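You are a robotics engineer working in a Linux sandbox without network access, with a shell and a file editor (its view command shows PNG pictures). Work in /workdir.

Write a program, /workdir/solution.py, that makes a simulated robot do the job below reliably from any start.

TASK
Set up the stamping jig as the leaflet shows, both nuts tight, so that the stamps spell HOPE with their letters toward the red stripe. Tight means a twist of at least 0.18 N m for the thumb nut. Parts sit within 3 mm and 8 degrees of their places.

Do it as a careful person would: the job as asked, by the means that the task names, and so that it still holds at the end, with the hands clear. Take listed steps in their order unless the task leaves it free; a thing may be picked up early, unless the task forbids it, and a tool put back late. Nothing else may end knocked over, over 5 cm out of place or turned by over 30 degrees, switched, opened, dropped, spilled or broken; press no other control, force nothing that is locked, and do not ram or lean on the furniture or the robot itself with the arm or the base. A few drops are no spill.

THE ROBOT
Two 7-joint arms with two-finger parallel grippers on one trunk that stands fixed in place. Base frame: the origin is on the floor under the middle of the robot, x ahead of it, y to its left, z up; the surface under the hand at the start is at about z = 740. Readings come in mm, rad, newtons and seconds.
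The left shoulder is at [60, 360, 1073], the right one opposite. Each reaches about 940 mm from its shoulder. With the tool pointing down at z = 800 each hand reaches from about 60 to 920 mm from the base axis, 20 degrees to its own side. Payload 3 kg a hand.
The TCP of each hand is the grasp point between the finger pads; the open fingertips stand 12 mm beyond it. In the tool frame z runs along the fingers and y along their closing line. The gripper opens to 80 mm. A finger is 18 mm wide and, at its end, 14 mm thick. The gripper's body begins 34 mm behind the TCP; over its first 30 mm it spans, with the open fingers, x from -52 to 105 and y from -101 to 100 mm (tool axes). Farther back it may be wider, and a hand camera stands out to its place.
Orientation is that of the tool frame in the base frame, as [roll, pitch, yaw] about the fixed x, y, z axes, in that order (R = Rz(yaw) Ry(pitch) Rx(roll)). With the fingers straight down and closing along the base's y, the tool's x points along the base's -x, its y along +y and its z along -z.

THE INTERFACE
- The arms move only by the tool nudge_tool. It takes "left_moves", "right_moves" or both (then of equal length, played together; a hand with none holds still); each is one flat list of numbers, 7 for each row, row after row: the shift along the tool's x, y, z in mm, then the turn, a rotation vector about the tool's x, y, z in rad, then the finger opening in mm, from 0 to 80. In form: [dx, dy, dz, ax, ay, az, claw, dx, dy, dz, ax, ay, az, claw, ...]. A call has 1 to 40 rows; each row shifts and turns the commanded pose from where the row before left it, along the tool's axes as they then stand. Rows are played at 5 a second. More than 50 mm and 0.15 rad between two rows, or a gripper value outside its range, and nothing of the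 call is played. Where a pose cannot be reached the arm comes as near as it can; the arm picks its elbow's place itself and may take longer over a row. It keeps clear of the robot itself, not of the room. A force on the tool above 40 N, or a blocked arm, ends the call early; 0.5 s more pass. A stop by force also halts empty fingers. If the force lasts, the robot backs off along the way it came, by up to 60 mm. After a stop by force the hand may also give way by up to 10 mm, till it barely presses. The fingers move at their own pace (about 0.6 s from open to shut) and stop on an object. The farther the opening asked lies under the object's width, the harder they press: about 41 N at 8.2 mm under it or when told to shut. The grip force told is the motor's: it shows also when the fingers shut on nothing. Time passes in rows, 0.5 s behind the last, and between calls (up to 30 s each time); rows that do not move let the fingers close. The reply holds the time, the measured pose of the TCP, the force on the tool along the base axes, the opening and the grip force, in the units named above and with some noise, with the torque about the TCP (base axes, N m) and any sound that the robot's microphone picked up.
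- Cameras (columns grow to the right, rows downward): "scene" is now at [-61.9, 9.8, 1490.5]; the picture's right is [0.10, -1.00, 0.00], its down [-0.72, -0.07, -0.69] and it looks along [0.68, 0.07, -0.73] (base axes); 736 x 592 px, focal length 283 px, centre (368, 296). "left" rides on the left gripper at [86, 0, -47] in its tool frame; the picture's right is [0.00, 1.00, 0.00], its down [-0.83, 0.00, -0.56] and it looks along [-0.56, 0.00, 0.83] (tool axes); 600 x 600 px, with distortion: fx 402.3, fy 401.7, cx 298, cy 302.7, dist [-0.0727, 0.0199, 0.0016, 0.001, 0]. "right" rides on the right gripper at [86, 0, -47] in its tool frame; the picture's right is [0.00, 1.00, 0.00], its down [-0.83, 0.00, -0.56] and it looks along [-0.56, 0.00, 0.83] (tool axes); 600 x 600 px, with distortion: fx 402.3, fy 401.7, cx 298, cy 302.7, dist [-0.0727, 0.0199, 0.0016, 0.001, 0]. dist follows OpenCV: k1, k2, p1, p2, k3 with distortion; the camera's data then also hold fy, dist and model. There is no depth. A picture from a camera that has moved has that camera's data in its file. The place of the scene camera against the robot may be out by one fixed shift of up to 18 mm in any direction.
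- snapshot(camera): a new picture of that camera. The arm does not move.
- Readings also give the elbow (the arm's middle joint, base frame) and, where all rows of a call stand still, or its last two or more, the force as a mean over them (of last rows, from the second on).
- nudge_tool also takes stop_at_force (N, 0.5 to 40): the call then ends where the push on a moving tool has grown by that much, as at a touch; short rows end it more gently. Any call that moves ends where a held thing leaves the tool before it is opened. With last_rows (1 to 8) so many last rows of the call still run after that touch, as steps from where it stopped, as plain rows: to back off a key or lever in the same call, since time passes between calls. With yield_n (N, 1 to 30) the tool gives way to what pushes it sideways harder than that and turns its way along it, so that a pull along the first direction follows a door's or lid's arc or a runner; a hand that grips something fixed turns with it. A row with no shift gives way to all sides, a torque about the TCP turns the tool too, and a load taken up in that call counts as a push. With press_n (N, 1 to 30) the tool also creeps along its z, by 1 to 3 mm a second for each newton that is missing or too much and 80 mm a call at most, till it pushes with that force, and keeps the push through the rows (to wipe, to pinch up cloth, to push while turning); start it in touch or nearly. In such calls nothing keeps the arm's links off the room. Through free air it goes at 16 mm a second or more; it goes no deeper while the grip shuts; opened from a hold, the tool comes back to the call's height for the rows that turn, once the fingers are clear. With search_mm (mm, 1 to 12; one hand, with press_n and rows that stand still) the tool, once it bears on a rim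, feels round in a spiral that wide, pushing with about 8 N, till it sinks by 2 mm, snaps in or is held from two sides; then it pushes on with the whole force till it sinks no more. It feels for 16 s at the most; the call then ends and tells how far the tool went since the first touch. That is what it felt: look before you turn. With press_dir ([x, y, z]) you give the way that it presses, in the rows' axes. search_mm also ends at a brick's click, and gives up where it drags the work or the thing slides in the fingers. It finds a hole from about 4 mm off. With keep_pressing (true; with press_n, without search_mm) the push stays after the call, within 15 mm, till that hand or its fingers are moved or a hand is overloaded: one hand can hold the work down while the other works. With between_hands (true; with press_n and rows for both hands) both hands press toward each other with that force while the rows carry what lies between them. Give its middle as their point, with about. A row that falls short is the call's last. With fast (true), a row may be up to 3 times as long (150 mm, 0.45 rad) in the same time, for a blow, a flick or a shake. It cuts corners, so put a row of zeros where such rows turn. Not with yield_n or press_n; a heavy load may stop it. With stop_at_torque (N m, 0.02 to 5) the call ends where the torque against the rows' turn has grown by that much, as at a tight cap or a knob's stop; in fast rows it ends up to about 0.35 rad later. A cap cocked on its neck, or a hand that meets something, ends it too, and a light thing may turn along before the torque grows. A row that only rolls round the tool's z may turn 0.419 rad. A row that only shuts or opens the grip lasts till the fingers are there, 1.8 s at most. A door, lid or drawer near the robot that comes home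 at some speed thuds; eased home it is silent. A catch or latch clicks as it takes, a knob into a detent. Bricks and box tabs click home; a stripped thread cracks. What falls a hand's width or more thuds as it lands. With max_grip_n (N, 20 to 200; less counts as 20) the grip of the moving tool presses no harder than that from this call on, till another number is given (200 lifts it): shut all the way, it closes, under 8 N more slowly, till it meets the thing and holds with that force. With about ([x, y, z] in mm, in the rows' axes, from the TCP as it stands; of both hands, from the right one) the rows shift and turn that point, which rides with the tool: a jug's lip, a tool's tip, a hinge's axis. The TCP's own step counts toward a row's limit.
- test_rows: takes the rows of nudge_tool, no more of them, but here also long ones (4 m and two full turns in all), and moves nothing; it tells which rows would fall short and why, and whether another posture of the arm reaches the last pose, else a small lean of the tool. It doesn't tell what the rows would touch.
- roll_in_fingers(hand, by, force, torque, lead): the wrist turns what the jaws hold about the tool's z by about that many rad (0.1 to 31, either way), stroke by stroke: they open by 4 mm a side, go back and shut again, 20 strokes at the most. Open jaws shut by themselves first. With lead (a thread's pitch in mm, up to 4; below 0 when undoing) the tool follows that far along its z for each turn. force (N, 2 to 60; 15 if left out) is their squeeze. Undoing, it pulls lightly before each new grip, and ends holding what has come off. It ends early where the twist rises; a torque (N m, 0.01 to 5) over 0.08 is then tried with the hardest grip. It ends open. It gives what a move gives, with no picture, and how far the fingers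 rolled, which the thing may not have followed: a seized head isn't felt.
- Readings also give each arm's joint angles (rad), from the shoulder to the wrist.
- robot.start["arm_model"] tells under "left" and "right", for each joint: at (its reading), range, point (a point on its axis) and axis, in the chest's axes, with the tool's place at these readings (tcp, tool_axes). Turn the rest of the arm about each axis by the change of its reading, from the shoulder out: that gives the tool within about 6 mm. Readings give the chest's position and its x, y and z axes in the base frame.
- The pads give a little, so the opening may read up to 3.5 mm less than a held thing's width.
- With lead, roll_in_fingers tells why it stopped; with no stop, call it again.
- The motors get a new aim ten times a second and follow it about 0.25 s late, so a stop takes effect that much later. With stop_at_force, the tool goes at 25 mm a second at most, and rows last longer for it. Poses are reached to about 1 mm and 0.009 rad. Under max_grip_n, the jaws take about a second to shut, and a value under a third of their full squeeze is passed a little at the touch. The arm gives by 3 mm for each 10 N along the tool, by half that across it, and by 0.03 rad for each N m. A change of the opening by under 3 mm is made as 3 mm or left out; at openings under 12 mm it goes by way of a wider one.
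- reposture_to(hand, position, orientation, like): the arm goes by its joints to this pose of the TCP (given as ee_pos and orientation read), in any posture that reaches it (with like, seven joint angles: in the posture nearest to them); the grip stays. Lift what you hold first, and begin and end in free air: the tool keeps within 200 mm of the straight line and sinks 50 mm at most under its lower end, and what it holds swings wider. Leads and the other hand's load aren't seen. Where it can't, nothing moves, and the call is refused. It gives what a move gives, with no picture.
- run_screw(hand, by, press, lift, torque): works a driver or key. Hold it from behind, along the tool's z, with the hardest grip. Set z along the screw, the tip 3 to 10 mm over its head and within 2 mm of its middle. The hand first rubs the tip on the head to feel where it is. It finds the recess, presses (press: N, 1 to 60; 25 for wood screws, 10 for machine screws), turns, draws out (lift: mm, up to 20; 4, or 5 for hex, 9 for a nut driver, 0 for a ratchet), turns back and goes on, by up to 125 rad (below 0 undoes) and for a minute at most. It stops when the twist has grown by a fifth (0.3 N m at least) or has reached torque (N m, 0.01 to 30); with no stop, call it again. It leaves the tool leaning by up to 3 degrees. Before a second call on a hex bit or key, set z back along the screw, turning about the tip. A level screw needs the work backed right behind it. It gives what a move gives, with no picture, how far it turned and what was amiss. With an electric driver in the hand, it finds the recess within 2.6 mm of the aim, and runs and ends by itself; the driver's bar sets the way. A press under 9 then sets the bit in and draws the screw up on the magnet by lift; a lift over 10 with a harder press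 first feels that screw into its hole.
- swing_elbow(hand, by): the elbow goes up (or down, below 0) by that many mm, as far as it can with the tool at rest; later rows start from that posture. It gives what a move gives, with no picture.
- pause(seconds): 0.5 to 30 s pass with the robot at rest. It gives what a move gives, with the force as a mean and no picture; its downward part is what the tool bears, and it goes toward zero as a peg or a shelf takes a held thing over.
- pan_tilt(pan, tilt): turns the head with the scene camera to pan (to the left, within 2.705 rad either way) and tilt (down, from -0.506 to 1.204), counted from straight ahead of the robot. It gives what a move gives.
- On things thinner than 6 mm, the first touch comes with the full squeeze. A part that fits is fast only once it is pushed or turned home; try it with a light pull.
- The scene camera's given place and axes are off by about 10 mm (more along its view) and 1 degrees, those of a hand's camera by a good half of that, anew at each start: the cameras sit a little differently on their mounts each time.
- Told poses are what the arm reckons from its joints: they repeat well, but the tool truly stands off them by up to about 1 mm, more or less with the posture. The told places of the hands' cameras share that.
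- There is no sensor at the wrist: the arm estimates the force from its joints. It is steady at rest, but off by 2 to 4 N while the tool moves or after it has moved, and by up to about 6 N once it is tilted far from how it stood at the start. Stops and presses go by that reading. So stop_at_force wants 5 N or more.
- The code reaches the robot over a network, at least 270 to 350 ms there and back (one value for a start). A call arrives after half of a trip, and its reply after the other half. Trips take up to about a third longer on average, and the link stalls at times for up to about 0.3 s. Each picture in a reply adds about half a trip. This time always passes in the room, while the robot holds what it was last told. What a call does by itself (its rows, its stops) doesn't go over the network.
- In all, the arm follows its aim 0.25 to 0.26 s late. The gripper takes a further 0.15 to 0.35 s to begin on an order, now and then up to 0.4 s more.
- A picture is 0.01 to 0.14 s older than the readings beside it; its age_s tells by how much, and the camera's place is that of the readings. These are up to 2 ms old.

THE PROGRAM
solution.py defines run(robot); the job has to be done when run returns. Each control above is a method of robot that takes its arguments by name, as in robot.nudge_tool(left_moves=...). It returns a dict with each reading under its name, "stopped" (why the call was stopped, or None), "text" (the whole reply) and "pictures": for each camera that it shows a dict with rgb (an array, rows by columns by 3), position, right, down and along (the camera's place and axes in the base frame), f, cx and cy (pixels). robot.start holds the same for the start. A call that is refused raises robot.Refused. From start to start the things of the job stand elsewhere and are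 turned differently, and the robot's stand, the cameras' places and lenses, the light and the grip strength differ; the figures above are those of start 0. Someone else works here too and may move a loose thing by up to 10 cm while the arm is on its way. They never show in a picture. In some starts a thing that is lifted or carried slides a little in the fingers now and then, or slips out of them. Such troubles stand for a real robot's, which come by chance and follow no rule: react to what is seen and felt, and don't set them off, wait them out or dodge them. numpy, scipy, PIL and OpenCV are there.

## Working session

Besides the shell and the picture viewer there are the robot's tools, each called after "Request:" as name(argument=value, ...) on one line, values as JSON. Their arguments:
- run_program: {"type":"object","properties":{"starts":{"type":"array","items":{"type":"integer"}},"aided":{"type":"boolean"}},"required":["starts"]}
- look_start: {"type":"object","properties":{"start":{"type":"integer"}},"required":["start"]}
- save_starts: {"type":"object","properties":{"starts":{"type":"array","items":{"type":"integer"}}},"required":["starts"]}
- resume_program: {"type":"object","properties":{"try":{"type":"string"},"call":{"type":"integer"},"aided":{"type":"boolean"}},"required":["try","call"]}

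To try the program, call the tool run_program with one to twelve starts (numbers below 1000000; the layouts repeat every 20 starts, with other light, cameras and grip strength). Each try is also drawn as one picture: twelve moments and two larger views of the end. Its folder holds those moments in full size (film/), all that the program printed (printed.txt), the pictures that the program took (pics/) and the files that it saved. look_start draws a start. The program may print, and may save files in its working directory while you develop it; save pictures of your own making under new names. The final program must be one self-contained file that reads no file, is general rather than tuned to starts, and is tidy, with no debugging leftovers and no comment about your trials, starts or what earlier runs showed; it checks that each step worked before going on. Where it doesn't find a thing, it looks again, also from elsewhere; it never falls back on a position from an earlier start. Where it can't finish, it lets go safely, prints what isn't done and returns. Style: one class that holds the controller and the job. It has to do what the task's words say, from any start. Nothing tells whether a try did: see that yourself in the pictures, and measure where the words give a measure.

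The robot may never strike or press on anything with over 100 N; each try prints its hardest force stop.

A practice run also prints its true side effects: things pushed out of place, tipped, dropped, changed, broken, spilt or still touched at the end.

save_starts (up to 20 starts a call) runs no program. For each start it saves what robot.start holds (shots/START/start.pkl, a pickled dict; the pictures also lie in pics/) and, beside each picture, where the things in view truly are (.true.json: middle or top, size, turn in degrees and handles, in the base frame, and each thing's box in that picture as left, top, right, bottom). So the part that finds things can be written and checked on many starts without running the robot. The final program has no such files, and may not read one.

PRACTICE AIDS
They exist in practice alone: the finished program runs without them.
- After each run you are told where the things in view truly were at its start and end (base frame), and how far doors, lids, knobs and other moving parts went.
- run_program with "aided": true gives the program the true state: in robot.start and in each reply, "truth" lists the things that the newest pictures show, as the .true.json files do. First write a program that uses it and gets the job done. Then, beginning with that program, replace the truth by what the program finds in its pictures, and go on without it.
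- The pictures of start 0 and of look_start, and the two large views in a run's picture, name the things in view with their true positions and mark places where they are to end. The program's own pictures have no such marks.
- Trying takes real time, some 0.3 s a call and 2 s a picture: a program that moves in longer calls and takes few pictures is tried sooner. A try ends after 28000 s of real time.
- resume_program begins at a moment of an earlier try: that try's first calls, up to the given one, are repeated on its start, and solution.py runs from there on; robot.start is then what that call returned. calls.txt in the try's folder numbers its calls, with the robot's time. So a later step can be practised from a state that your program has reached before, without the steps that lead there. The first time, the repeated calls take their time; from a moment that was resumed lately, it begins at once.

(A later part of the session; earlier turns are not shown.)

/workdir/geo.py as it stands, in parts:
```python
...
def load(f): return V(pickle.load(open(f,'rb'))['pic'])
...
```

```bash
cd /workdir && sed -n 330,800p src/p3_job.py; cat src/dev.py
```

```text
        if matches[range(len(WORD)), order].mean() < 0.5:
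            raise Setback("the letters cannot be read")
        for stamp, index in zip(stamps, order):
            stamp.letter = index

    def measure(self, part, view):
        """Measures a part anew near where it was; tells whether it is there."""
        edges, pose, view = KINDS[part.kind].edges, self.pose_of(part), self.hidden(view, part)
        spin = 1e-3 if part.kind == "nut" else 0.06
        start, _ = climb(lambda trials: edge_merit(edges, [view], [nudged(pose, (x, y, 0, 0, 0, a)) for x, y, a in trials], 2.5),
                         (6, 6, spin), 150, 4)
        tip = 0.01 if lean(part.pose) < 0.01 and part.kind != "stamp" else 0.04
        pose, found = refine(edges, [view], nudged(pose, (*start[:2], 0, 0, 0, start[2])), (2, 2, 0.7, tip, tip, spin), (4, 3, 2, 2))
        if found > 0.55:
            part.pose = self.levelled(part.kind, inverse(self.jig) @ pose)
        return found > 0.55

    def check_grip(self, hand, view):
        """Measures how the held part sits in the fingers; it may have slid along them or turned between them."""
        part = self.held
        kind = KINDS[part.kind]
        if self.reading[hand + "_width"] < 2 * kind.box[0][1] - 4.5:
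            self.lose(f"the {part.kind} slipped out of the fingers")
        view = SimpleNamespace(**{**vars(view), "open": view.frame})

        def posing(values):
            return [inverse(view.eye) @ view.tool @ nudged(np.eye(4), values) @ grip]

        results = []
        for slide in (0, 1):
            grip = part.grip
            if slide:
                (x, z, pitch), _ = climb(lambda trials: edge_merit(
                    kind.edges, [view], [view.tool @ shift(x, 0, z) @ turn(y=pitch) @ grip for x, z, pitch in trials], 4), (12, 12, 0.4), 1500)
                grip = shift(x, 0, z) @ turn(y=pitch) @ grip
            values, found = fit(kind.edges, [view], posing, np.array([1.5, 0.4, 0.7, 0.005, 0.03, 0.005]), (10, 6, 4, 3, 2))
            results.append((found - 0.05 * slide, nudged(np.eye(4), values) @ grip))
        part.found, grip = max(results, key=lambda result: result[0])
        if part.found < 0.35:
            raise Setback(f"the {part.kind} is not seen well in the fingers")
        part.grip = grip

    def lose(self, why):
        self.parts.remove(self.held)
        self.held = None
        raise Setback(why)

    # ------------------------------------------------------------ handling

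    def plan_grasp(self, hand, part, seat=None, upright=False):
        """The best grasp (tool pose in the part's frame), its opening and merit; the merit is above 0 if it can be done.

        With a seat, in the jig's frame, the grasp must also serve for setting the part there.
        """
        kind, pose, obstacles = KINDS[part.kind], self.pose_of(part), self.obstacles(part)
        round_part = part.kind == "nut"
        ends = [pose] + ([self.jig @ seat] if seat is not None and not round_part else [])
        width = 2 * kind.box[0][1]
        spread = np.array([np.pi if round_part else 0, 0 if upright else 1.1 if round_part else 0.5,
                           0.6 if round_part and not upright else 0, 30 if part.kind in ("plate", "guide") else 0, 1, 1])

        def grasp(trial):
            yaw, tilt, roll, along, height, narrow = np.clip(trial, -1, 1) * spread
            axes = hand_axes(yaw - SIDE[hand] * QUARTER, tilt, roll)
            pivot = shift(0, along, np.interp(abs(height), (0, 1), kind.hold))
            cost = 2 * abs(tilt) + 6 * abs(roll) + abs(along) / 20 + abs(height) / 2 + abs(narrow) / 2 + abs(yaw) / 20
            return pivot @ axes @ shift(z=-PAD), width + 14 - 8 * abs(narrow), cost

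        def merit(trial):
            tool, opening, cost = grasp(trial)
            spare = min(self.spare_reach(hand, shift(z=z) @ end @ tool) for end in ends for z in (0, HOVER))
            if spare < 0:
                return spare - 100
            gap = self.clearance(ends[0] @ tool, opening, obstacles)
            if gap > 0:
                gap = min(gap, self.clearance(shift(z=HOVER / 2) @ ends[0] @ tool, opening, obstacles),
                          *[self.clearance(end @ tool, width + 6, obstacles) for end in ends[1:]])
            return 5 * min(gap - 0.5, (spare - 6) / 5, 1.5) + (4 - min(cost, 8) / 2) * (gap > 0.5 and spare > 6)

        trial = np.zeros(6)
        best = merit(trial)
        if best < 11:
            trial, best = climb(lambda trials: np.array([merit(t) for t in trials]), spread > 0, 500 if round_part else 120, 6 if round_part else 3)
        return *grasp(trial)[:2], best

    def pick(self, hand, part, grasp, opening):
        """Looks at a part from over it, takes it and lifts it."""
        before = self.pose_of(part)
        self.travel(hand, shift(z=HOVER) @ before @ grasp, opening)
        if not self.measure(part, self.look(hand)):
            self.parts.remove(part)
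            raise Setback(f"the {part.kind} is not where it was")
        pose = self.pose_of(part)
        tool = pose @ grasp
        if length(place(pose) - place(before)) > 3 and self.clearance(tool, opening, self.obstacles(part)) < 0.5:
            raise Setback(f"the {part.kind} has shifted")
        self.settle(hand, shift(z=20) @ tool, np.zeros((1, 3)), 0.7)
        if self.lower_to(hand, tool[2, 3], 4.0) > 3:
            self.rise(hand, HOVER)
            self.parts.remove(part)
            raise Setback(f"the fingers met something beside the {part.kind}")
        width = self.grip(hand, 0.0)
        if abs(width - 2 * KINDS[part.kind].box[0][1] + 0.5) > 3.5:
            self.grip(hand, opening)
            self.rise(hand, HOVER)
            self.parts.remove(part)
            raise Setback(f"the fingers missed the {part.kind}")
        self.held, part.grip = part, self.squared(inverse(self.tool[hand]) @ pose, part.kind)
        self.rise(hand, 25, 5.0)
        self.rise(hand, HOVER - 25)
        self.check_grip(hand, self.look(hand))

    @staticmethod
    def squared(grip, kind):
        """A part's pose in the tool's frame after the closing fingers have centred and squared it."""
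        across = grip[1, :3] * ((1, 1, 0) if kind == "nut" else (1, 0, 0))
        swing = np.cross(grip[:3, :3] @ across / length(across), (0, 1, 0))
        pad = shift(z=PAD)
        grip = pad @ turn(*swing) @ inverse(pad) @ grip
        return shift(y=-grip[1, 3]) @ grip

    def insert(self, hand, seat):
        """Carries the held part over its seat (in the jig's frame) and lowers it home, still holding it."""
        part = self.held
        kind = KINDS[part.kind]

        def goal(x=0.0, y=0.0, z=0.0):
            return self.jig @ shift(x, y, z) @ seat @ inverse(part.grip)

        self.travel(hand, goal(z=kind.way_in + 12))
        for probe in PROBES:
            view = self.look(hand)
            self.check_grip(hand, view)
            self.follow_jig(view)
            self.settle(hand, goal(*probe, kind.way_in + 4), apply(part.grip, kind.keys), 0.3)
            self.lower_to(hand, goal(z=-2.5)[2, 3])
            view = self.look(hand)
            self.check_grip(hand, view)
            miss = apply(view.tool @ part.grip, kind.keys) - apply(self.jig @ seat, kind.keys)
            if abs(miss).max() < 2.5:
                return
            self.rise(hand, goal(z=kind.way_in + 10)[2, 3] - self.tool[hand][2, 3], 4.0)
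            self.settle(hand, goal(z=kind.way_in + 10), np.zeros((1, 3)), 2.0)
        raise Setback(f"the {part.kind} does not go in")

    def release(self, hand, lift=HOVER):
        part = self.held
        part.pose = inverse(self.jig) @ self.tool[hand] @ part.grip
        self.grip(hand, self.reading[hand + "_width"] + 10)
        self.held = None
        if lift:
            self.rise(hand, lift)

    def mount_part(self, part, seat, hands):
        """Takes a plate, guide or stamp with the hand that can, and sets it in its seat."""
        for hand in hands:
            if part.kind != "stamp" and np.cos(heading(part.pose)) < 0:
                part.pose = part.pose @ turn(z=np.pi)
            grasp, opening, merit = self.plan_grasp(hand, part, seat)
            if merit > 0:
                break
        else:
            raise Setback(f"the {part.kind} cannot be reached")
        self.pick(hand, part, grasp, opening)
        self.insert(hand, seat)
        self.release(hand)
        part.pose = seat
        view = self.look(hand)
        self.follow_jig(view)
        if not self.measure(part, view) or length(place(part.pose) - place(seat)) > 3:
            self.parts.remove(part)
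            raise Setback(f"the {part.kind} has not stayed in its seat")
        part.pose, part.seated = seat, True

    def set_aside(self, hand):
        """Puts the held nut down level, on a free spot that both hands reach."""
        part, obstacles, choices = self.held, self.obstacles(), []
        now = self.tool[hand] @ part.grip
        for x, y, yaw, level in product((-55, -20, 15), (-190, -150, -115, 115), np.arange(-2.4, 2.5, 0.4), (1.0, 0.7, 0.4)):
            spot = self.jig @ shift(x, y, 14)
            pitch = np.arctan2(part.grip[0, 2], -part.grip[2, 2])
            axes = hand_axes(yaw, -level * pitch)
            low = apply(axes @ part.grip, corners(KINDS["nut"].box) * (1, 0, 1))
            tool = shift(*place(spot) - (*low.mean(0)[:2], low[:, 2].min() + 14)) @ axes
            again = [self.spare_reach(other, spot @ hand_axes(-side * QUARTER)) for other, side in SIDE.items()]
            if min(self.spare_reach(hand, tool), *again) > 12:
                choices.append((length(place(tool) - place(now)) / 100 + abs(wrap(yaw - heading(self.tool[hand]))) + 9 * (1 - level), tool, spot))
        for _, tool, spot in sorted(choices, key=lambda choice: choice[0]):
            room = min(depth_outside(box, apply(into, place(spot))) for into, box in obstacles[2:])
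            if room > 30 and self.clearance(shift(z=1) @ tool, 40, obstacles) > 0:
                self.travel(hand, shift(z=25) @ tool)
                self.check_grip(hand, self.look(hand))
                self.lower_to(hand, tool[2, 3] - 3)
                self.release(hand)
                part.pose = inverse(self.jig) @ spot
                self.find_loose([self.look_at(hand, place(part.pose), heading(self.tool[hand]), 0.15, 200)])
                return
        raise Setback("no free spot to put the nut down")

    def mount_nut(self):
        """Starts a nut on a free stud and runs it down; one that lies awkwardly is first put in a better place."""
        taken = [part.pose[1, 3] for part in self.parts if part.kind == "nut" and part.seated]
        studs = [y for y in STUDS if all(abs(y - other) > 20 for other in taken)]
        for _ in range(4):
            nuts = self.need("nut")[:len(studs)]
            for nut, hand, y in product(nuts, ("right", "left"), studs[::-1]):
                seat = shift(0, y, NUT_START_Z)
                if lean(nut.pose) < 0.01 and self.spare_reach(hand, self.jig @ seat @ hand_axes(0)) > 12:
                    nut.pose = shift(*place(nut.pose))
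                    grasp, opening, merit = self.plan_grasp(hand, nut, upright=True)
                    if merit > 0:
                        self.pick(hand, nut, grasp, opening)
                        return self.screw_on(hand, nut, seat)
            for nut, hand in product(nuts, ("right", "left")):
                grasp, opening, merit = self.plan_grasp(hand, nut)
                if merit > 0:
                    self.pick(hand, nut, grasp, opening)
                    self.set_aside(hand)
                    break
            else:
                raise Setback("no nut can be reached")
        raise Setback("no nut lies so that it can be screwed on")

    def screw_on(self, hand, nut, seat):
        """Sets the held nut on a stud, runs it down in long strokes of the wrist, and tightens it."""
        def wrist_at(angle, pose):
            upright = shift(*place(pose)) @ hand_axes(0)
            return shift(*place(pose)) @ hand_axes(self.azimuth(hand, upright) + SIDE[hand] * (angle - 0.95))

        stroke = 4.2
        first = wrist_at(SIDE[hand] * stroke / 2, self.jig @ seat)
        seat = seat @ turn(z=heading(first) - heading(self.jig @ seat @ inverse(nut.grip)))
        self.insert(hand, seat)
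        rolls = [[0, 0, 0, 0, 0, stroke / 11]] * 11
        self.rise(hand, -1.0)
        self.play(hand, rolls, about=[float(v) for v in place(nut.grip)])
        raise RuntimeError("stop here")

    # ------------------------------------------------------------ the job

    def prepare(self):
        if self.jig is None:
            self.find_jig()
        views = []
        for hand in ("right", "left"):
            if hand not in self.camera_offset:
                self.calibrate(hand)
            if hand == "right":
                self.read_stamps(hand)
            views += self.survey(hand)
        self.leaflet = guess_leaflet([self.hidden(view) for view in views], self.jig)
        self.find_loose(views)

    def run(self):
        self.prepare()
        self.mount_part(self.need("plate")[0], PLATE_SEAT, ("left", "right"))
        self.mount_part(self.need("guide")[0], GUIDE_SEAT, ("left", "right"))
        self.mount_nut()


TABLE_HEIGHT = 740.0


class Part:
    def __init__(self, kind, pose, found=0.0):
        self.kind, self.pose, self.found, self.seated, self.grip, self.letter = kind, pose, found, False, None, None


# ================================================================ development wrapper
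import pickle, time, traceback, os
np.set_printoptions(suppress=True, precision=2, linewidth=200)
LOG = open("log.txt", "w", buffering=1)
def log(*a): print(*a, file=LOG)
def brief(x):
    if isinstance(x, np.ndarray) and x.shape == (4, 4): return f"<{place(x).round(1)} yaw{np.degrees(heading(x)):.1f} lean{np.degrees(lean(x)):.1f}>"
    if isinstance(x, Part): return f"{x.kind}{'' if x.letter is None else WORD[x.letter]}{brief(x.pose)}"
    if isinstance(x, SimpleNamespace): return f"view{getattr(x, 'n', '')}"
    if isinstance(x, (list, tuple)): return "(" + ",".join(brief(v) for v in x[:8]) + ")"
    if isinstance(x, (float, np.floating)): return f"{x:.2f}"
    if isinstance(x, np.ndarray) and x.size > 8: return "arr"
    return str(x)
class Tap:
    def __init__(s, robot, n=0):
        s.r = robot; s.n = n; s.start = robot.start; s.Refused = robot.Refused; s.t = 0; s.truth = []
    def __getattr__(s, name):
        def call(**kw):
            out = getattr(s.r, name)(**kw); s.n += 1; s.t = out.get("time_s", s.t)
            if name == "snapshot": s.pic = out["pictures"]; s.truth = out.get("truth", [])
            else:
                h = kw.get("hand") or ("left" if "left_moves" in kw else "right")
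                ex = {k: v for k, v in out.items() if not k.startswith(("left_", "right_", "chest", "head", "left j", "right j", "stopped in")) and k not in ("stopped", "text", "time_s", "truth", "pictures")}
                o = {k: v for k, v in kw.items() if "moves" not in k}
                log(f"        #{s.n} t{s.t} {name[:5]} {h[0]} rows{len(kw.get(h + '_moves', [])) // 7} {o or ''} p{out[h + '_ee_pos']} F{out[h + '_force']} T{out[h + '_wrist_torque']} w{out[h + '_width']}/{out[h + '_finger_force']} q7 {out[h + '_joint angles'][6]}", (out["stopped"] or "")[:70], ex or "")
            return out
        return call
DEPTH = [0]
def traced(name, fn):
    def wrapper(self, *a, **k):
        ind = " " * DEPTH[0]; log(f"{ind}> {name}{brief(a)} #{self.robot.n}"); DEPTH[0] += 1; t0 = time.process_time()
        if name in SAVE: pickle.dump({k: v for k, v in vars(self).items() if k != "robot"}, open(f"state{self.robot.n}_{name}.pkl", "wb"))
        try: out = fn(self, *a, **k)
        except Setback as e: log(f"{ind}! {name}: {e}"); raise
        finally: DEPTH[0] -= 1
        extra = ""
        if name == "check_grip": extra = f"grip {place(self.held.grip)} pitch {np.degrees(np.arctan2(self.held.grip[0, 2], -self.held.grip[2, 2])):.1f} roll {np.degrees(self.held.grip[1, 2]):.1f} found {self.held.found:.2f} at {brief(inverse(self.jig) @ a[1].tool @ self.held.grip)} " + truth_of(self, self.held.kind, a[1].tool @ self.held.grip)
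        if name == "measure": extra = brief(a[0]) + truth_of(self, a[0].kind, self.pose_of(a[0]))
        if name in ("follow_jig", "calibrate", "find_jig"): extra = brief(self.jig)
        if name in ("find_loose", "read_stamps"): extra = " ".join(brief(p) + f"{p.found:.2f}" for p in self.parts if not p.seated and (p.kind == "stamp") == (name == "read_stamps"))
        log(f"{ind}< {name} {brief(out) if out is not None else ''} {extra} cpu{time.process_time() - t0:.1f}")
        return out
    return wrapper
def truth_of(self, kind, pose):
    mid = apply(pose, (0, 0, KINDS[kind].box[2][0] / 2)); ts = [t for t in self.robot.truth if t["name"].endswith(kind)]
    if not ts: return ""
    t = min(ts, key=lambda t: length(mid - t["centre"]))
    return f" ERR{(mid - t['centre']).round(1)} tilt{t['tilt']} yaw{t['yaw']}"
SAVE = ("mount_part", "mount_nut", "screw_on", "tighten", "check_grip", "measure", "follow_jig", "find_loose", "mount_stamp", "recover")
SKIP = ("take", "play", "azimuth", "wrist_angle", "spare_reach", "track", "follow", "rise", "obstacles", "clearance", "parking", "pose_of", "hidden", "behind_leaflet", "loose", "look", "look_at", "cross", "grip", "travel", "run")
for _n, _f in list(vars(StampingJob).items()):
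    if type(_f).__name__ == "function" and not _n.startswith("_") and _n not in SKIP: setattr(StampingJob, _n, traced(_n, _f))
_look = StampingJob.look
def look(self, hand):
    view = _look(self, hand); view.n = self.robot.n
    pic = dict(self.robot.pic[hand]); pic["rgb"] = cv2.imencode(".png", pic["rgb"])[1]
    pickle.dump(dict(pic=pic, hand=hand, truth=self.robot.truth), open(f"view{view.n}.pkl", "wb"))
    return view
StampingJob.look = look
def run(robot):
    job = StampingJob(Tap(robot))
    try: job.run()
    except Exception as e:
        log(traceback.format_exc()); print("EXC", repr(e))
```

Request:
run_program(starts=[0,1,3,4,8,13], aided=true)

```text
start 0: the program ran to its end; ended at 9 s after 3 calls; force stops 0; side effects: none; picture: runs/010_start0/film.png
truly, at the start (base frame, mm): brass name plate middle [612.0, 240.0, 760.0], turned -90.0 degrees; stamp guide middle [570.0, 100.0, 759.0], turned -88.0 degrees; blue letter stamp middle [702.0, -155.0, 785.0], turned -90.0 degrees; yellow letter stamp middle [702.0, -75.0, 785.0], turned -90.0 degrees; green letter stamp middle [702.0, -195.0, 785.0], turned -90.0 degrees; orange letter stamp middle [702.0, -115.0, 785.0], turned -90.0 degrees; thumb nut middle [767.0, -203.0, 756.0], turned 167.0 degrees; thumb nut middle [649.0, -223.0, 756.0], turned 60.0 degrees; stamping jig middle [637.0, 50.0, 777.0], turned -90.0 degrees; brown job board middle [667.0, 50.0, 755.0], turned -90.0 degrees; stamping jig leaflet middle [921.0, 135.0, 873.0], turned -97.0 degrees; pendant box middle [522.0, -560.0, 749.0], turned -86.0 degrees; wax tin middle [612.0, -560.0, 748.0], turned -90.0 degrees; teal mailer left inner wall middle [432.0, -586.0, 741.0], turned to -0.0 degrees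 (shut 90.0, open 0.0)
truly, at the end (base frame, mm): brass name plate middle [612.0, 240.0, 760.0], turned -90.0 degrees; stamp guide middle [570.0, 100.0, 759.0], turned -88.0 degrees; blue letter stamp middle [702.0, -155.0, 785.0], turned -90.0 degrees; yellow letter stamp middle [702.0, -75.0, 785.0], turned -90.0 degrees; green letter stamp middle [702.0, -195.0, 785.0], turned -90.0 degrees; orange letter stamp middle [702.0, -115.0, 785.0], turned -90.0 degrees; thumb nut middle [649.0, -223.0, 756.0], turned 60.0 degrees; stamping jig middle [637.0, 50.0, 777.0], turned -90.0 degrees; brown job board middle [667.0, 50.0, 755.0], turned -90.0 degrees; stamping jig leaflet middle [921.0, 135.0, 873.0], turned -97.0 degrees
truly, parts that move: teal mailer left inner wall turns from 90 (shut) to 0 (open) degrees: -0 at the start, -0 to -0 on the way, -0 at the end
EXC Setback('no place to look from with the right hand')

start 1: the program ran to its end; ended at 9 s after 3 calls; force stops 0; side effects: none; picture: runs/010_start1/film.png
truly, at the start (base frame, mm): brass name plate middle [562.0, 240.0, 760.0], turned -90.0 degrees; stamp guide middle [632.0, 240.0, 759.0], turned -90.0 degrees; blue letter stamp middle [652.0, -155.0, 785.0], turned -90.0 degrees; yellow letter stamp middle [652.0, -75.0, 785.0], turned -90.0 degrees; green letter stamp middle [652.0, -195.0, 785.0], turned -90.0 degrees; orange letter stamp middle [652.0, -115.0, 785.0], turned -90.0 degrees; thumb nut middle [696.0, -147.0, 756.0], turned 71.0 degrees; thumb nut middle [599.0, -166.0, 756.0], turned 28.0 degrees; stamping jig middle [587.0, 50.0, 777.0], turned -90.0 degrees; stamping jig leaflet middle [862.0, 46.0, 873.0], turned -89.0 degrees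; brown job board middle [617.0, 50.0, 755.0], turned -90.0 degrees
truly, at the end (base frame, mm): brass name plate middle [562.0, 240.0, 760.0], turned -90.0 degrees; stamp guide middle [632.0, 240.0, 759.0], turned -90.0 degrees; blue letter stamp middle [652.0, -155.0, 785.0], turned -90.0 degrees; yellow letter stamp middle [652.0, -75.0, 785.0], turned -90.0 degrees; green letter stamp middle [652.0, -195.0, 785.0], turned -90.0 degrees; orange letter stamp middle [652.0, -115.0, 785.0], turned -90.0 degrees; thumb nut middle [696.0, -147.0, 756.0], turned 71.0 degrees; thumb nut middle [599.0, -166.0, 756.0], turned 28.0 degrees; stamping jig middle [587.0, 50.0, 777.0], turned -90.0 degrees; brown job board middle [617.0, 50.0, 755.0], turned -90.0 degrees; stamping jig leaflet middle [862.0, 46.0, 873.0], turned -89.0 degrees
EXC Setback('no place to look from with the right hand')

start 3: the program ran to its end; ended at 7 s after 3 calls; force stops 0; side effects: none; picture: runs/010_start3/film.png
truly, at the start (base frame, mm): brass name plate middle [612.0, 240.0, 760.0], turned -90.0 degrees; stamp guide middle [682.0, 240.0, 759.0], turned -90.0 degrees; blue letter stamp middle [702.0, -155.0, 785.0], turned -90.0 degrees; yellow letter stamp middle [702.0, -75.0, 785.0], turned -90.0 degrees; green letter stamp middle [702.0, -195.0, 785.0], turned -90.0 degrees; orange letter stamp middle [702.0, -115.0, 785.0], turned -90.0 degrees; thumb nut middle [560.0, 175.0, 756.0], turned -107.0 degrees; thumb nut middle [595.0, -137.0, 756.0], turned -144.0 degrees; stamping jig middle [637.0, 50.0, 777.0], turned -90.0 degrees; brown job board middle [667.0, 50.0, 755.0], turned -90.0 degrees
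truly, at the end (base frame, mm): brass name plate middle [612.0, 240.0, 760.0], turned -90.0 degrees; stamp guide middle [682.0, 240.0, 759.0], turned -90.0 degrees; blue letter stamp middle [702.0, -155.0, 785.0], turned -90.0 degrees; yellow letter stamp middle [702.0, -75.0, 785.0], turned -90.0 degrees; green letter stamp middle [702.0, -195.0, 785.0], turned -90.0 degrees; orange letter stamp middle [702.0, -115.0, 785.0], turned -90.0 degrees; thumb nut middle [560.0, 175.0, 756.0], turned -107.0 degrees; thumb nut middle [595.0, -137.0, 756.0], turned -144.0 degrees; stamping jig middle [637.0, 50.0, 777.0], turned -90.0 degrees; brown job board middle [667.0, 50.0, 755.0], turned -90.0 degrees; stamping jig leaflet middle [914.0, 103.0, 873.0], turned -90.0 degrees
EXC Setback('no place to look from with the right hand')

start 4: the program ran to its end; ended at 9 s after 3 calls; force stops 0; side effects: none; picture: runs/010_start4/film.png
truly, at the start (base frame, mm): brass name plate middle [612.0, 240.0, 760.0], turned -90.0 degrees; stamp guide middle [682.0, 240.0, 759.0], turned -90.0 degrees; blue letter stamp middle [702.0, -155.0, 785.0], turned -90.0 degrees; yellow letter stamp middle [702.0, -75.0, 785.0], turned -90.0 degrees; green letter stamp middle [702.0, -195.0, 785.0], turned -90.0 degrees; orange letter stamp middle [702.0, -115.0, 785.0], turned -90.0 degrees; thumb nut middle [785.0, -104.0, 751.0], turned 70.0 degrees; thumb nut middle [786.0, -218.0, 749.0], turned -69.0 degrees; stamping jig middle [637.0, 50.0, 777.0], turned -90.0 degrees; brown job board middle [667.0, 50.0, 755.0], turned -90.0 degrees; wax tin middle [612.0, -560.0, 748.0], turned -90.0 degrees; pendant box middle [522.0, -560.0, 749.0], turned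 -86.0 degrees
truly, at the end (base frame, mm): brass name plate middle [612.0, 240.0, 760.0], turned -90.0 degrees; stamp guide middle [682.0, 240.0, 759.0], turned -90.0 degrees; blue letter stamp middle [702.0, -155.0, 785.0], turned -90.0 degrees; yellow letter stamp middle [702.0, -75.0, 785.0], turned -90.0 degrees; green letter stamp middle [702.0, -195.0, 785.0], turned -90.0 degrees; orange letter stamp middle [702.0, -115.0, 785.0], turned -90.0 degrees; thumb nut middle [785.0, -104.0, 751.0], turned 70.0 degrees; thumb nut middle [786.0, -218.0, 749.0], turned -69.0 degrees; stamping jig middle [637.0, 50.0, 777.0], turned -90.0 degrees; brown job board middle [667.0, 50.0, 755.0], turned -90.0 degrees; stamping jig leaflet middle [942.0, -2.0, 873.0], turned -83.0 degrees
EXC Setback('no place to look from with the right hand')

start 8: the program ran to its end; ended at 35 s after 15 calls; force stops 0; side effects: none; picture: runs/010_start8/film.png
truly, at the start (base frame, mm): brass name plate middle [712.0, 240.0, 760.0], turned -90.0 degrees; stamp guide middle [782.0, 240.0, 759.0], turned -90.0 degrees; blue letter stamp middle [802.0, -155.0, 785.0], turned -90.0 degrees; yellow letter stamp middle [802.0, -75.0, 785.0], turned -90.0 degrees; green letter stamp middle [802.0, -195.0, 785.0], turned -90.0 degrees; orange letter stamp middle [802.0, -115.0, 785.0], turned -90.0 degrees; thumb nut middle [887.0, -140.0, 749.0], turned -21.0 degrees; thumb nut middle [665.0, 16.0, 756.0], turned -23.0 degrees; stamping jig middle [737.0, 50.0, 777.0], turned -90.0 degrees; brown job board middle [767.0, 50.0, 755.0], turned -90.0 degrees
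truly, at the end (base frame, mm): brass name plate middle [712.0, 240.0, 760.0], turned -90.0 degrees; stamp guide middle [782.0, 240.0, 759.0], turned -90.0 degrees; blue letter stamp middle [802.0, -155.0, 785.0], turned -90.0 degrees; yellow letter stamp middle [802.0, -75.0, 785.0], turned -90.0 degrees; green letter stamp middle [802.0, -195.0, 785.0], turned -90.0 degrees; orange letter stamp middle [802.0, -115.0, 785.0], turned -90.0 degrees; thumb nut middle [887.0, -140.0, 749.0], turned -21.0 degrees; thumb nut middle [665.0, 16.0, 756.0], turned -23.0 degrees; brown job board middle [767.0, 50.0, 755.0], turned -90.0 degrees; stamping jig middle [737.0, 50.0, 777.0], turned -90.0 degrees; stamping jig leaflet middle [1033.0, 55.0, 873.0], turned -85.0 degrees
EXC PicklingError("Can't pickle <class '<run_path>.Part'>: import of module '<run_path>' failed")

start 13: the program ran to its end; ended at 34 s after 15 calls; force stops 0; side effects: none; picture: runs/010_start13/film.png
truly, at the start (base frame, mm): brass name plate middle [662.0, 240.0, 760.0], turned -90.0 degrees; stamp guide middle [596.0, 188.0, 757.0], turned 71.0 degrees; blue letter stamp middle [752.0, -155.0, 785.0], turned -90.0 degrees; yellow letter stamp middle [752.0, -75.0, 785.0], turned -90.0 degrees; green letter stamp middle [752.0, -195.0, 785.0], turned -90.0 degrees; orange letter stamp middle [752.0, -115.0, 785.0], turned -90.0 degrees; thumb nut middle [710.0, -197.0, 756.0], turned 95.0 degrees; thumb nut middle [608.0, -181.0, 756.0], turned -17.0 degrees; pendant box middle [572.0, -560.0, 749.0], turned -86.0 degrees; wax tin middle [662.0, -560.0, 748.0], turned -90.0 degrees; teal mailer left inner wall middle [482.0, -586.0, 741.0], turned to -0.0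 degrees (shut 90.0, open 0.0); stamping jig middle [687.0, 50.0, 777.0], turned -90.0 degrees; teal mailer left wall top middle [482.0, -615.0, 741.0], turned to -0.0 degrees (shut 90.0, open 0.0); brown job board middle [717.0, 50.0, 755.0], turned -90.0 degrees; teal mailer left outer wall middle [482.0, -645.0, 741.0], turned to -0.0 degrees (shut 90.0, open 0.0); teal mailer left back ear middle [559.0, -653.0, 741.0], turned to 0.0 degrees (shut 90.0, open 0.0)
truly, at the end (base frame, mm): brass name plate middle [662.0, 240.0, 760.0], turned -90.0 degrees; stamp guide middle [596.0, 188.0, 757.0], turned 71.0 degrees; blue letter stamp middle [752.0, -155.0, 785.0], turned -90.0 degrees; yellow letter stamp middle [752.0, -75.0, 785.0], turned -90.0 degrees; green letter stamp middle [752.0, -195.0, 785.0], turned -90.0 degrees; orange letter stamp middle [752.0, -115.0, 785.0], turned -90.0 degrees; thumb nut middle [710.0, -197.0, 756.0], turned 95.0 degrees; thumb nut middle [608.0, -181.0, 756.0], turned -17.0 degrees; brown job board middle [717.0, 50.0, 755.0], turned -90.0 degrees; stamping jig middle [687.0, 50.0, 777.0], turned -90.0 degrees; stamping jig leaflet middle [994.0, 165.0, 873.0], turned -89.0 degrees
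truly, parts that move: teal mailer left inner wall turns from 90 (shut) to 0 (open) degrees: -0 at the start, -0 to -0 on the way, -0 at the end; teal mailer left wall top turns from 90 (shut) to 0 (open) degrees: -0 at the start, -0 to -0 on the way, -0 at the end; teal mailer left outer wall turns from 90 (shut) to 0 (open) degrees: -0 at the start, -0 to -0 on the way, -0 at the end; teal mailer left back ear turns from 90 (shut) to 0 (open) degrees: 0 at the start, 0 to 0 on the way, 0 at the end; teal mailer left front ear turns from 90 (shut) to 0 (open) degrees: -0 at the start, -0 to -0 on the way, -0 at the end
EXC PicklingError("Can't pickle <class '<run_path>.Part'>: import of module '<run_path>' failed")
```

```bash
cd /workdir && cut -c1-260 runs/010_start0/log.txt | head -30; cut -c1-220 runs/010_start8/log.txt | head -24; python - <<'E'
import pickle
s=pickle.load(open('shots/0/start.pkl','rb'))
for h in ('left','right'):
    m=s['arm_model'][h]
    print(h, m['range'], m['point'], m['axis'], m['at'])
E
```

```text
> prepare() #0
 > find_jig() #0
 < find_jig  <[605.5  58.1 749. ] yaw-2.2 lean0.0> cpu1.2
 > calibrate(right) #0
        #1 t4.0 nudge l rows10  p[419.6, 400.3, 1032.5] F[-0.8, 0.6, 0.6] T[-0.19, -0.1, 0.04] w80.0/0.0 q7 -0.058  
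        #2 t7.9 nudge r rows15  p[524.8, 61.2, 932.0] F[-0.4, -0.6, -0.2] T[0.18, 0.03, 0.04] w80.0/0.1 q7 0.908  
 ! calibrate: no place to look from with the right hand
! prepare: no place to look from with the right hand
Traceback (most recent call last):
  File "solution.py", line 1119, in run
    try: job.run()
         ~~~~~~~^^
  File "solution.py", line 1044, in run
    self.prepare()
    ~~~~~~~~~~~~^^
  File "solution.py", line 1090, in wrapper
    try: out = fn(self, *a, **k)
               ~~^^^^^^^^^^^^^^^
  File "solution.py", line 1036, in prepare
    self.calibrate(hand)
    ~~~~~~~~~~~~~~^^^^^^
  File "solution.py", line 1090, in wrapper
    try: out = fn(self, *a, **k)
               ~~^^^^^^^^^^^^^^^
  File "solution.py", line 683, in calibrate
    views.append(self.look_at(hand, (-20, 0, 15), SIDE[hand] * yaw, tilt, distance))
                 ~~~~~~~~~~~~^^^^^^^^^^^^^^^^^^^^^^^^^^^^^^^^^^^^^^^^^^^^^^^^^^^^^^
  File "solution.py", line 651, in look_at
    raise Setback(f"no place to look from with the {hand} hand")
<run_path>.Setback: no place to look from with the right hand
> prepare() #0
 > find_jig() #0
 < find_jig  <[716.6  36.7 749. ] yaw-0.6 lean0.0> cpu1.6
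 > calibrate(right) #0
        #1 t4.4 nudge l rows10  p[420.0, 399.4, 1032.6] F[-1.2, -1.1, -0.5] T[0.0, -0.12, 0.02] w80.1/0.1 q7 -0.056  
        #2 t7.9 nudge r rows13  p[636.0, 37.4, 931.7] F[0.8, -0.8, -1.1] T[0.09, 0.17, -0.17] w80.1/0.0 q7 0.716  
        #4 t12.1 nudge r rows11  p[693.2, 63.0, 860.2] F[0.7, 0.0, 0.6] T[-0.01, -0.02, -0.03] w80.1/0.1 q7 1.573  
        #6 t16.0 nudge r rows12  p[691.3, 10.1, 847.7] F[0.8, -0.5, -0.2] T[0.08, 0.11, -0.3] w80.1/0.1 q7 0.553  
        #8 t20.0 nudge r rows13  p[677.4, -4.3, 859.5] F[1.5, 1.4, 0.0] T[0.0, 0.08, -0.29] w80.1/0.2 q7 -0.051  
        #10 t24.4 nudge r rows15  p[736.8, 11.6, 871.4] F[1.4, -0.1, -0.7] T[0.08, -0.06, -0.09] w80.1/0.1 q7 -1.504  
        #12 t27.9 nudge r rows10  p[705.4, 43.2, 857.6] F[0.9, 0.4, 0.1] T[-0.13, 0.22, -0.26] w80.1/0.1 q7 -0.761  
 < calibrate  <[738.   50.3 749. ] yaw-0.3 lean0.0> cpu2.2
 > read_stamps(right) #13
        #14 t34.0 nudge r rows17  p[767.5, -134.6, 892.7] F[0.9, -0.2, -0.7] T[0.16, 0.12, -0.19] w80.1/0.1 q7 0.569  
  > measure(stamp<[  65. -125.   72.] yaw-0.0 lean0.0>,view15) #15
Traceback (most recent call last):
  File "solution.py", line 1119, in run
    try: job.run()
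         ~~~~~~~^^
  File "solution.py", line 1044, in run
    self.prepare()
    ~~~~~~~~~~~~^^
  File "solution.py", line 1090, in wrapper
    try: out = fn(self, *a, **k)
left [[-2.86234, 2.86234], [-1.72788, 1.72788], [-2.86234, 2.86234], [0.10472, 3.03687], [-2.86234, 2.86234], [-0.57596, 3.12414], [-3.64774, 2.07694]] [[60.0, 360.0, 0.0], [60.0, 360.0, 0.0], [110.4, 351.0, 311.8], [188.9, 329.3, 298.5], [554.4, 227.6, 196.9], [554.4, 227.6, 196.9], [639.2, 203.7, 90.0]] [[0.0, 0.0, -1.0], [0.1748, 0.9846, 0.0], [-0.1596, 0.0283, -0.9868], [0.2642, 0.9643, -0.015], [-0.8566, 0.2418, 0.4557], [0.2717, 0.9624, 0.0], [-0.0007, 0.0001, 1.0]] [0.17575, 0.16284, 0.09285, 1.88199, -0.01693, 1.09694, 0.27594]
right [[-2.86234, 2.86234], [-1.72788, 1.72788], [-2.86234, 2.86234], [0.10472, 3.03687], [-2.86234, 2.86234], [-0.57596, 3.12414], [-3.64774, 2.07694]] [[60.0, -360.0, 0.0], [60.0, -360.0, 0.0], [-3.0, -360.5, 309.6], [77.5, -353.3, 326.1], [450.4, -322.9, 206.4], [450.4, -322.9, 206.4], [538.1, -316.2, 99.4]] [[0.0, 0.0, 1.0], [-0.0075, 1.0, 0.0], [-0.1995, -0.0015, 0.9799], [-0.0861, 0.9962, -0.016], [0.8647, 0.0667, -0.4978], [-0.0773, 0.997, -0.0007], [0.0003, -0.0006, -1.0]] [0.0075, -0.20089, 0.08029, 2.29214, 0.01763, 1.04947, 0.07627]
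```

```bash
cd /workdir && ls runs | tr '\n' ' '; for d in runs/005* runs/006* runs/007*; do echo == $d; grep -n -i "roll" $d/calls.txt | cut -c1-200 | head -12; grep -n -i -A1 "roll" $d/printed.txt | cut -c1-700 | head -20; done
```

```text
002_start1 003_start1 004_start1 005_start1 006_start1 007_start1 008_start0 008_start11 008_start13 008_start4 009_start10 009_start12 009_start14 009_start15 009_start16 009_start17 009_start18 009_start19 009_start2 009_start3 009_start8 009_start9 010_start0 010_start1 010_start13 010_start3 010_start4 010_start8 == runs/005_start1
81:81 161.0 s roll_in_fingers
83:83 224.8 s roll_in_fingers
85:85 287.4 s roll_in_fingers
42:     {'fingers rolled': 6.301, 'strokes': 4}
43-TRUTH [('thumb nut', [696.0, -147.0, 756.0], 71.0, 0, [749.0, 763.0]), ('thumb nut', [587.0, -10.0, 810.0], 29.0, 0, [803.0, 817.0])]
--
45:     {'fingers rolled': 17.453, 'strokes': 7}
46-TRUTH [('thumb nut', [696.0, -147.0, 756.0], 71.0, 0, [749.0, 763.0]), ('thumb nut', [587.0, -11.0, 808.0], 109.0, 0, [801.0, 815.0])]
--
48:     {'fingers rolled': 15.708, 'strokes': 6}
49-TRUTH [('thumb nut', [696.0, -147.0, 756.0], 71.0, 0, [749.0, 763.0]), ('thumb nut', [587.0, -11.0, 805.0], 30.0, 0, [798.0, 812.0])]
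== runs/006_start1
81:81 161.0 s roll_in_fingers
83:83 224.8 s roll_in_fingers
85:85 287.4 s roll_in_fingers
== runs/007_start1
81:81 161.0 s roll_in_fingers
83:83 224.8 s roll_in_fingers
85:85 287.4 s roll_in_fingers
87:87 317.4 s roll_in_fingers
89:89 358.2 s roll_in_fingers
4:     {'fingers rolled': 6.004, 'strokes': 3}
5-None
--
8:     {'fingers rolled': 5.253, 'strokes': 4}
9-the twist at the wrist rose to the torque asked for
```

```bash
cd /workdir && sed -n 36,52p runs/005_start1/printed.txt | cut -c1-420; echo; cut -c1-900 runs/007_start1/printed.txt | head -14; sed -n 76,92p runs/007_start1/calls.txt; ls; ls runs/007_start1
```

```text
fine 7 [-0.1 -0.3  0.5] [-0.     0.     0.001]
TRUTH [('thumb nut', [696.0, -147.0, 756.0], 71.0, 0, [749.0, 763.0]), ('thumb nut', [587.0, -10.0, 819.0], 28.0, 0, [812.0, 826.0])]
 right -> [586.8 -10.7 813.9] err [0.3 0.2 5.6] [ 0.003  0.    -0.002] F [0.9, 0.9, 0.8] T [-0.01, 0.03, 0.21] w 25.2 29.0 stopped in row 9 (right hand): the force on the tool changed by as much as was asked; the commanded pose now lies on the row's line, as far along as the tool got t 131.7
     {'stopped in row 9 (right hand)': "the force on the tool changed by as much as was asked; the commanded pose now lies on the row's line, as far along as the tool got"}
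TRUTH [('thumb nut', [696.0, -147.0, 756.0], 71.0, 0, [749.0, 763.0]), ('thumb nut', [587.0, -10.0, 811.0], 30.0, 0, [804.0, 818.0])]
 right -> [587.1 -10.5 819.5] err [-0.6  0.1 -1.2] [-0.007 -0.004 -0.022] F [0.2, -0.2, -1.1] T [-0.07, -0.18, 0.12] w 39.6 0.0 None t 161.0
     {'fingers rolled': 6.301, 'strokes': 4}
TRUTH [('thumb nut', [696.0, -147.0, 756.0], 71.0, 0, [749.0, 763.0]), ('thumb nut', [587.0, -10.0, 810.0], 29.0, 0, [803.0, 817.0])]
 right -> [586.5 -10.4 818.3] err [ 0.4 -0.8 -2.9] [-0.005  0.012 -1.748] F [1.4, 0.5, -2.4] T [0.0, 0.06, 0.16] w 39.4 0.2 None t 224.8
     {'fingers rolled': 17.453, 'strokes': 7}
TRUTH [('thumb nut', [696.0, -147.0, 756.0], 71.0, 0, [749.0, 763.0]), ('thumb nut', [587.0, -11.0, 808.0], 109.0, 0, [801.0, 815.0])]
 right -> [586.9 -11.2 815.4] err [-0.4  0.3 -1.5] [ 0.004 -0.004 -0.006] F [-0.9, -1.1, 0.6] T [0.02, -0.32, 0.19] w 40.1 0.1 None t 287.4
     {'fingers rolled': 15.708, 'strokes': 6}
TRUTH [('thumb nut', [696.0, -147.0, 756.0], 71.0, 0, [749.0, 763.0]), ('thumb nut', [587.0, -11.0, 805.0], 30.0, 0, [798.0, 812.0])]
 right -> [586.5 -10.9 813.9] err [0. 0. 0.] [0. 0. 0.] F [-0.9, -1.1, 0.5] T [0.01, -0.33, 0.19] w 49.9 0.0 None t 289.8
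 right -> [586.5 -10.9 883.9] err [-0.4  0.1 -0.5] [-0.    -0.002 -0.   ] F [1.3, 1.1, 0.0] T [-0.13, 0.07, 0.02] w 49.9 0.0 None t 291.3
TRUTH [('thumb nut', [696.0, -147.0, 756.0], 71.0, 0, [749.0, 763.0]), ('thumb nut', [587.0, -11.0, 805.0], 30.0, 0, [798.0, 812.0])]

 right -> [586.5 -10.9 813.8] err [-0.6  0.  -0.2] [-0.001 -0.001  0.001] F [0.2, 1.0, 0.4] T [-0.1, -0.16, 0.29] w 40.1 0.0  t 293.2
[0.471, 0.623, 0.119, 1.892, -0.119, 0.634, -0.84] [279.0, -237.1, 1282.0]
 right -> [586.5 -10.9 813.8] err [ 0.  -0.7 -0.3] [-0.002 -0.003 -2.851] F [1.7, 0.7, -1.0] T [-0.29, -0.08, 0.1] w 39.8 0.0  t 317.4
     {'fingers rolled': 6.004, 'strokes': 3}
None
TRUTH [('thumb nut', [696.0, -147.0, 756.0], 71.0, 0, [749.0, 763.0]), ('thumb nut', [587.0, -11.0, 805.0], 30.0, 0, [798.0, 812.0])]
 right -> [586.5 -11.6 813.5] err [ 0.2  0.3 -0.1] [0.004 0.003 0.965] F [-0.6, -1.4, 0.9] T [0.03, -0.31, 0.2] w 38.6 0.1 the twist at the wrist rose to the torque asked for t 358.2
     {'fingers rolled': 5.253, 'strokes': 4}
the twist at the wrist rose to the torque asked for
TRUTH [('thumb nut', [696.0, -147.0, 756.0], 71.0, 0, [749.0, 763.0]), ('thumb nut', [587.0, -11.0, 805.0], 26.0, 0, [798.0, 812.0])]
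 right -> [586.7 -11.3 813.4] err [0. 0. 0.] [0. 0. 0.] F [-0.6, -1.2, 1.0] T [0.01, -0.31, 0.2] w 49.7 0.0  t 360.7
 right -> [586.7 -11.3 883.4] err [-0.1  0.4  0.2] [ 0.002 -0.001 -0.   ] F [-1.4, 0.5, 1.6] T [0.01, -0.31, 0.12] w 49.7 0.0  t 362.2
TRUTH [('thumb nut', [696.0, -147.0, 756.0], 71.0, 0, [749.0, 763.0]), ('thumb nut', [587.0, -11.0, 805.0], 26.0, 0, [798.0, 812.0])]
TRUTH [('stamp guide', [587.0, 50.0, 788.0], -90.0, 0, [778.0, 798.0])]
76 127.5 s nudge_tool
77 128.5 s nudge_tool
78 128.9 s snapshot
79 131.7 s nudge_tool
80 132.1 s snapshot
81 161.0 s roll_in_fingers
82 161.3 s snapshot
83 224.8 s roll_in_fingers
84 225.1 s snapshot
85 287.4 s roll_in_fingers
86 293.2 s nudge_tool
87 317.4 s roll_in_fingers
88 317.8 s snapshot
89 358.2 s roll_in_fingers
90 358.6 s snapshot
91 360.7 s nudge_tool
92 362.2 s nudge_tool
__pycache__
base.py
build.sh
c1.npy
cal.pkl
data.py
e1.py
e2.py
e3.py
e4.py
geo.py
mont.py
o.txt
pics
runs
shots
solution.py
src
start0
t1.py
t2.py
t3.py
t4.py
v
calls.txt
film
film.png
n5.pkl
n5.png
n6.pkl
n6.png
n8.pkl
n8.png
pics
printed.txt
s00.pkl
s00.png
s01.pkl
s01.png
s02.pkl
s02.png
s03.pkl
s03.png
s04.pkl
s04.png
s10.pkl
s10.png
s11.pkl
s11.png
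s12.pkl
s12.png
s13.pkl
s13.png
s14.pkl
s14.png
side.pkl
side.png
solution.py
```

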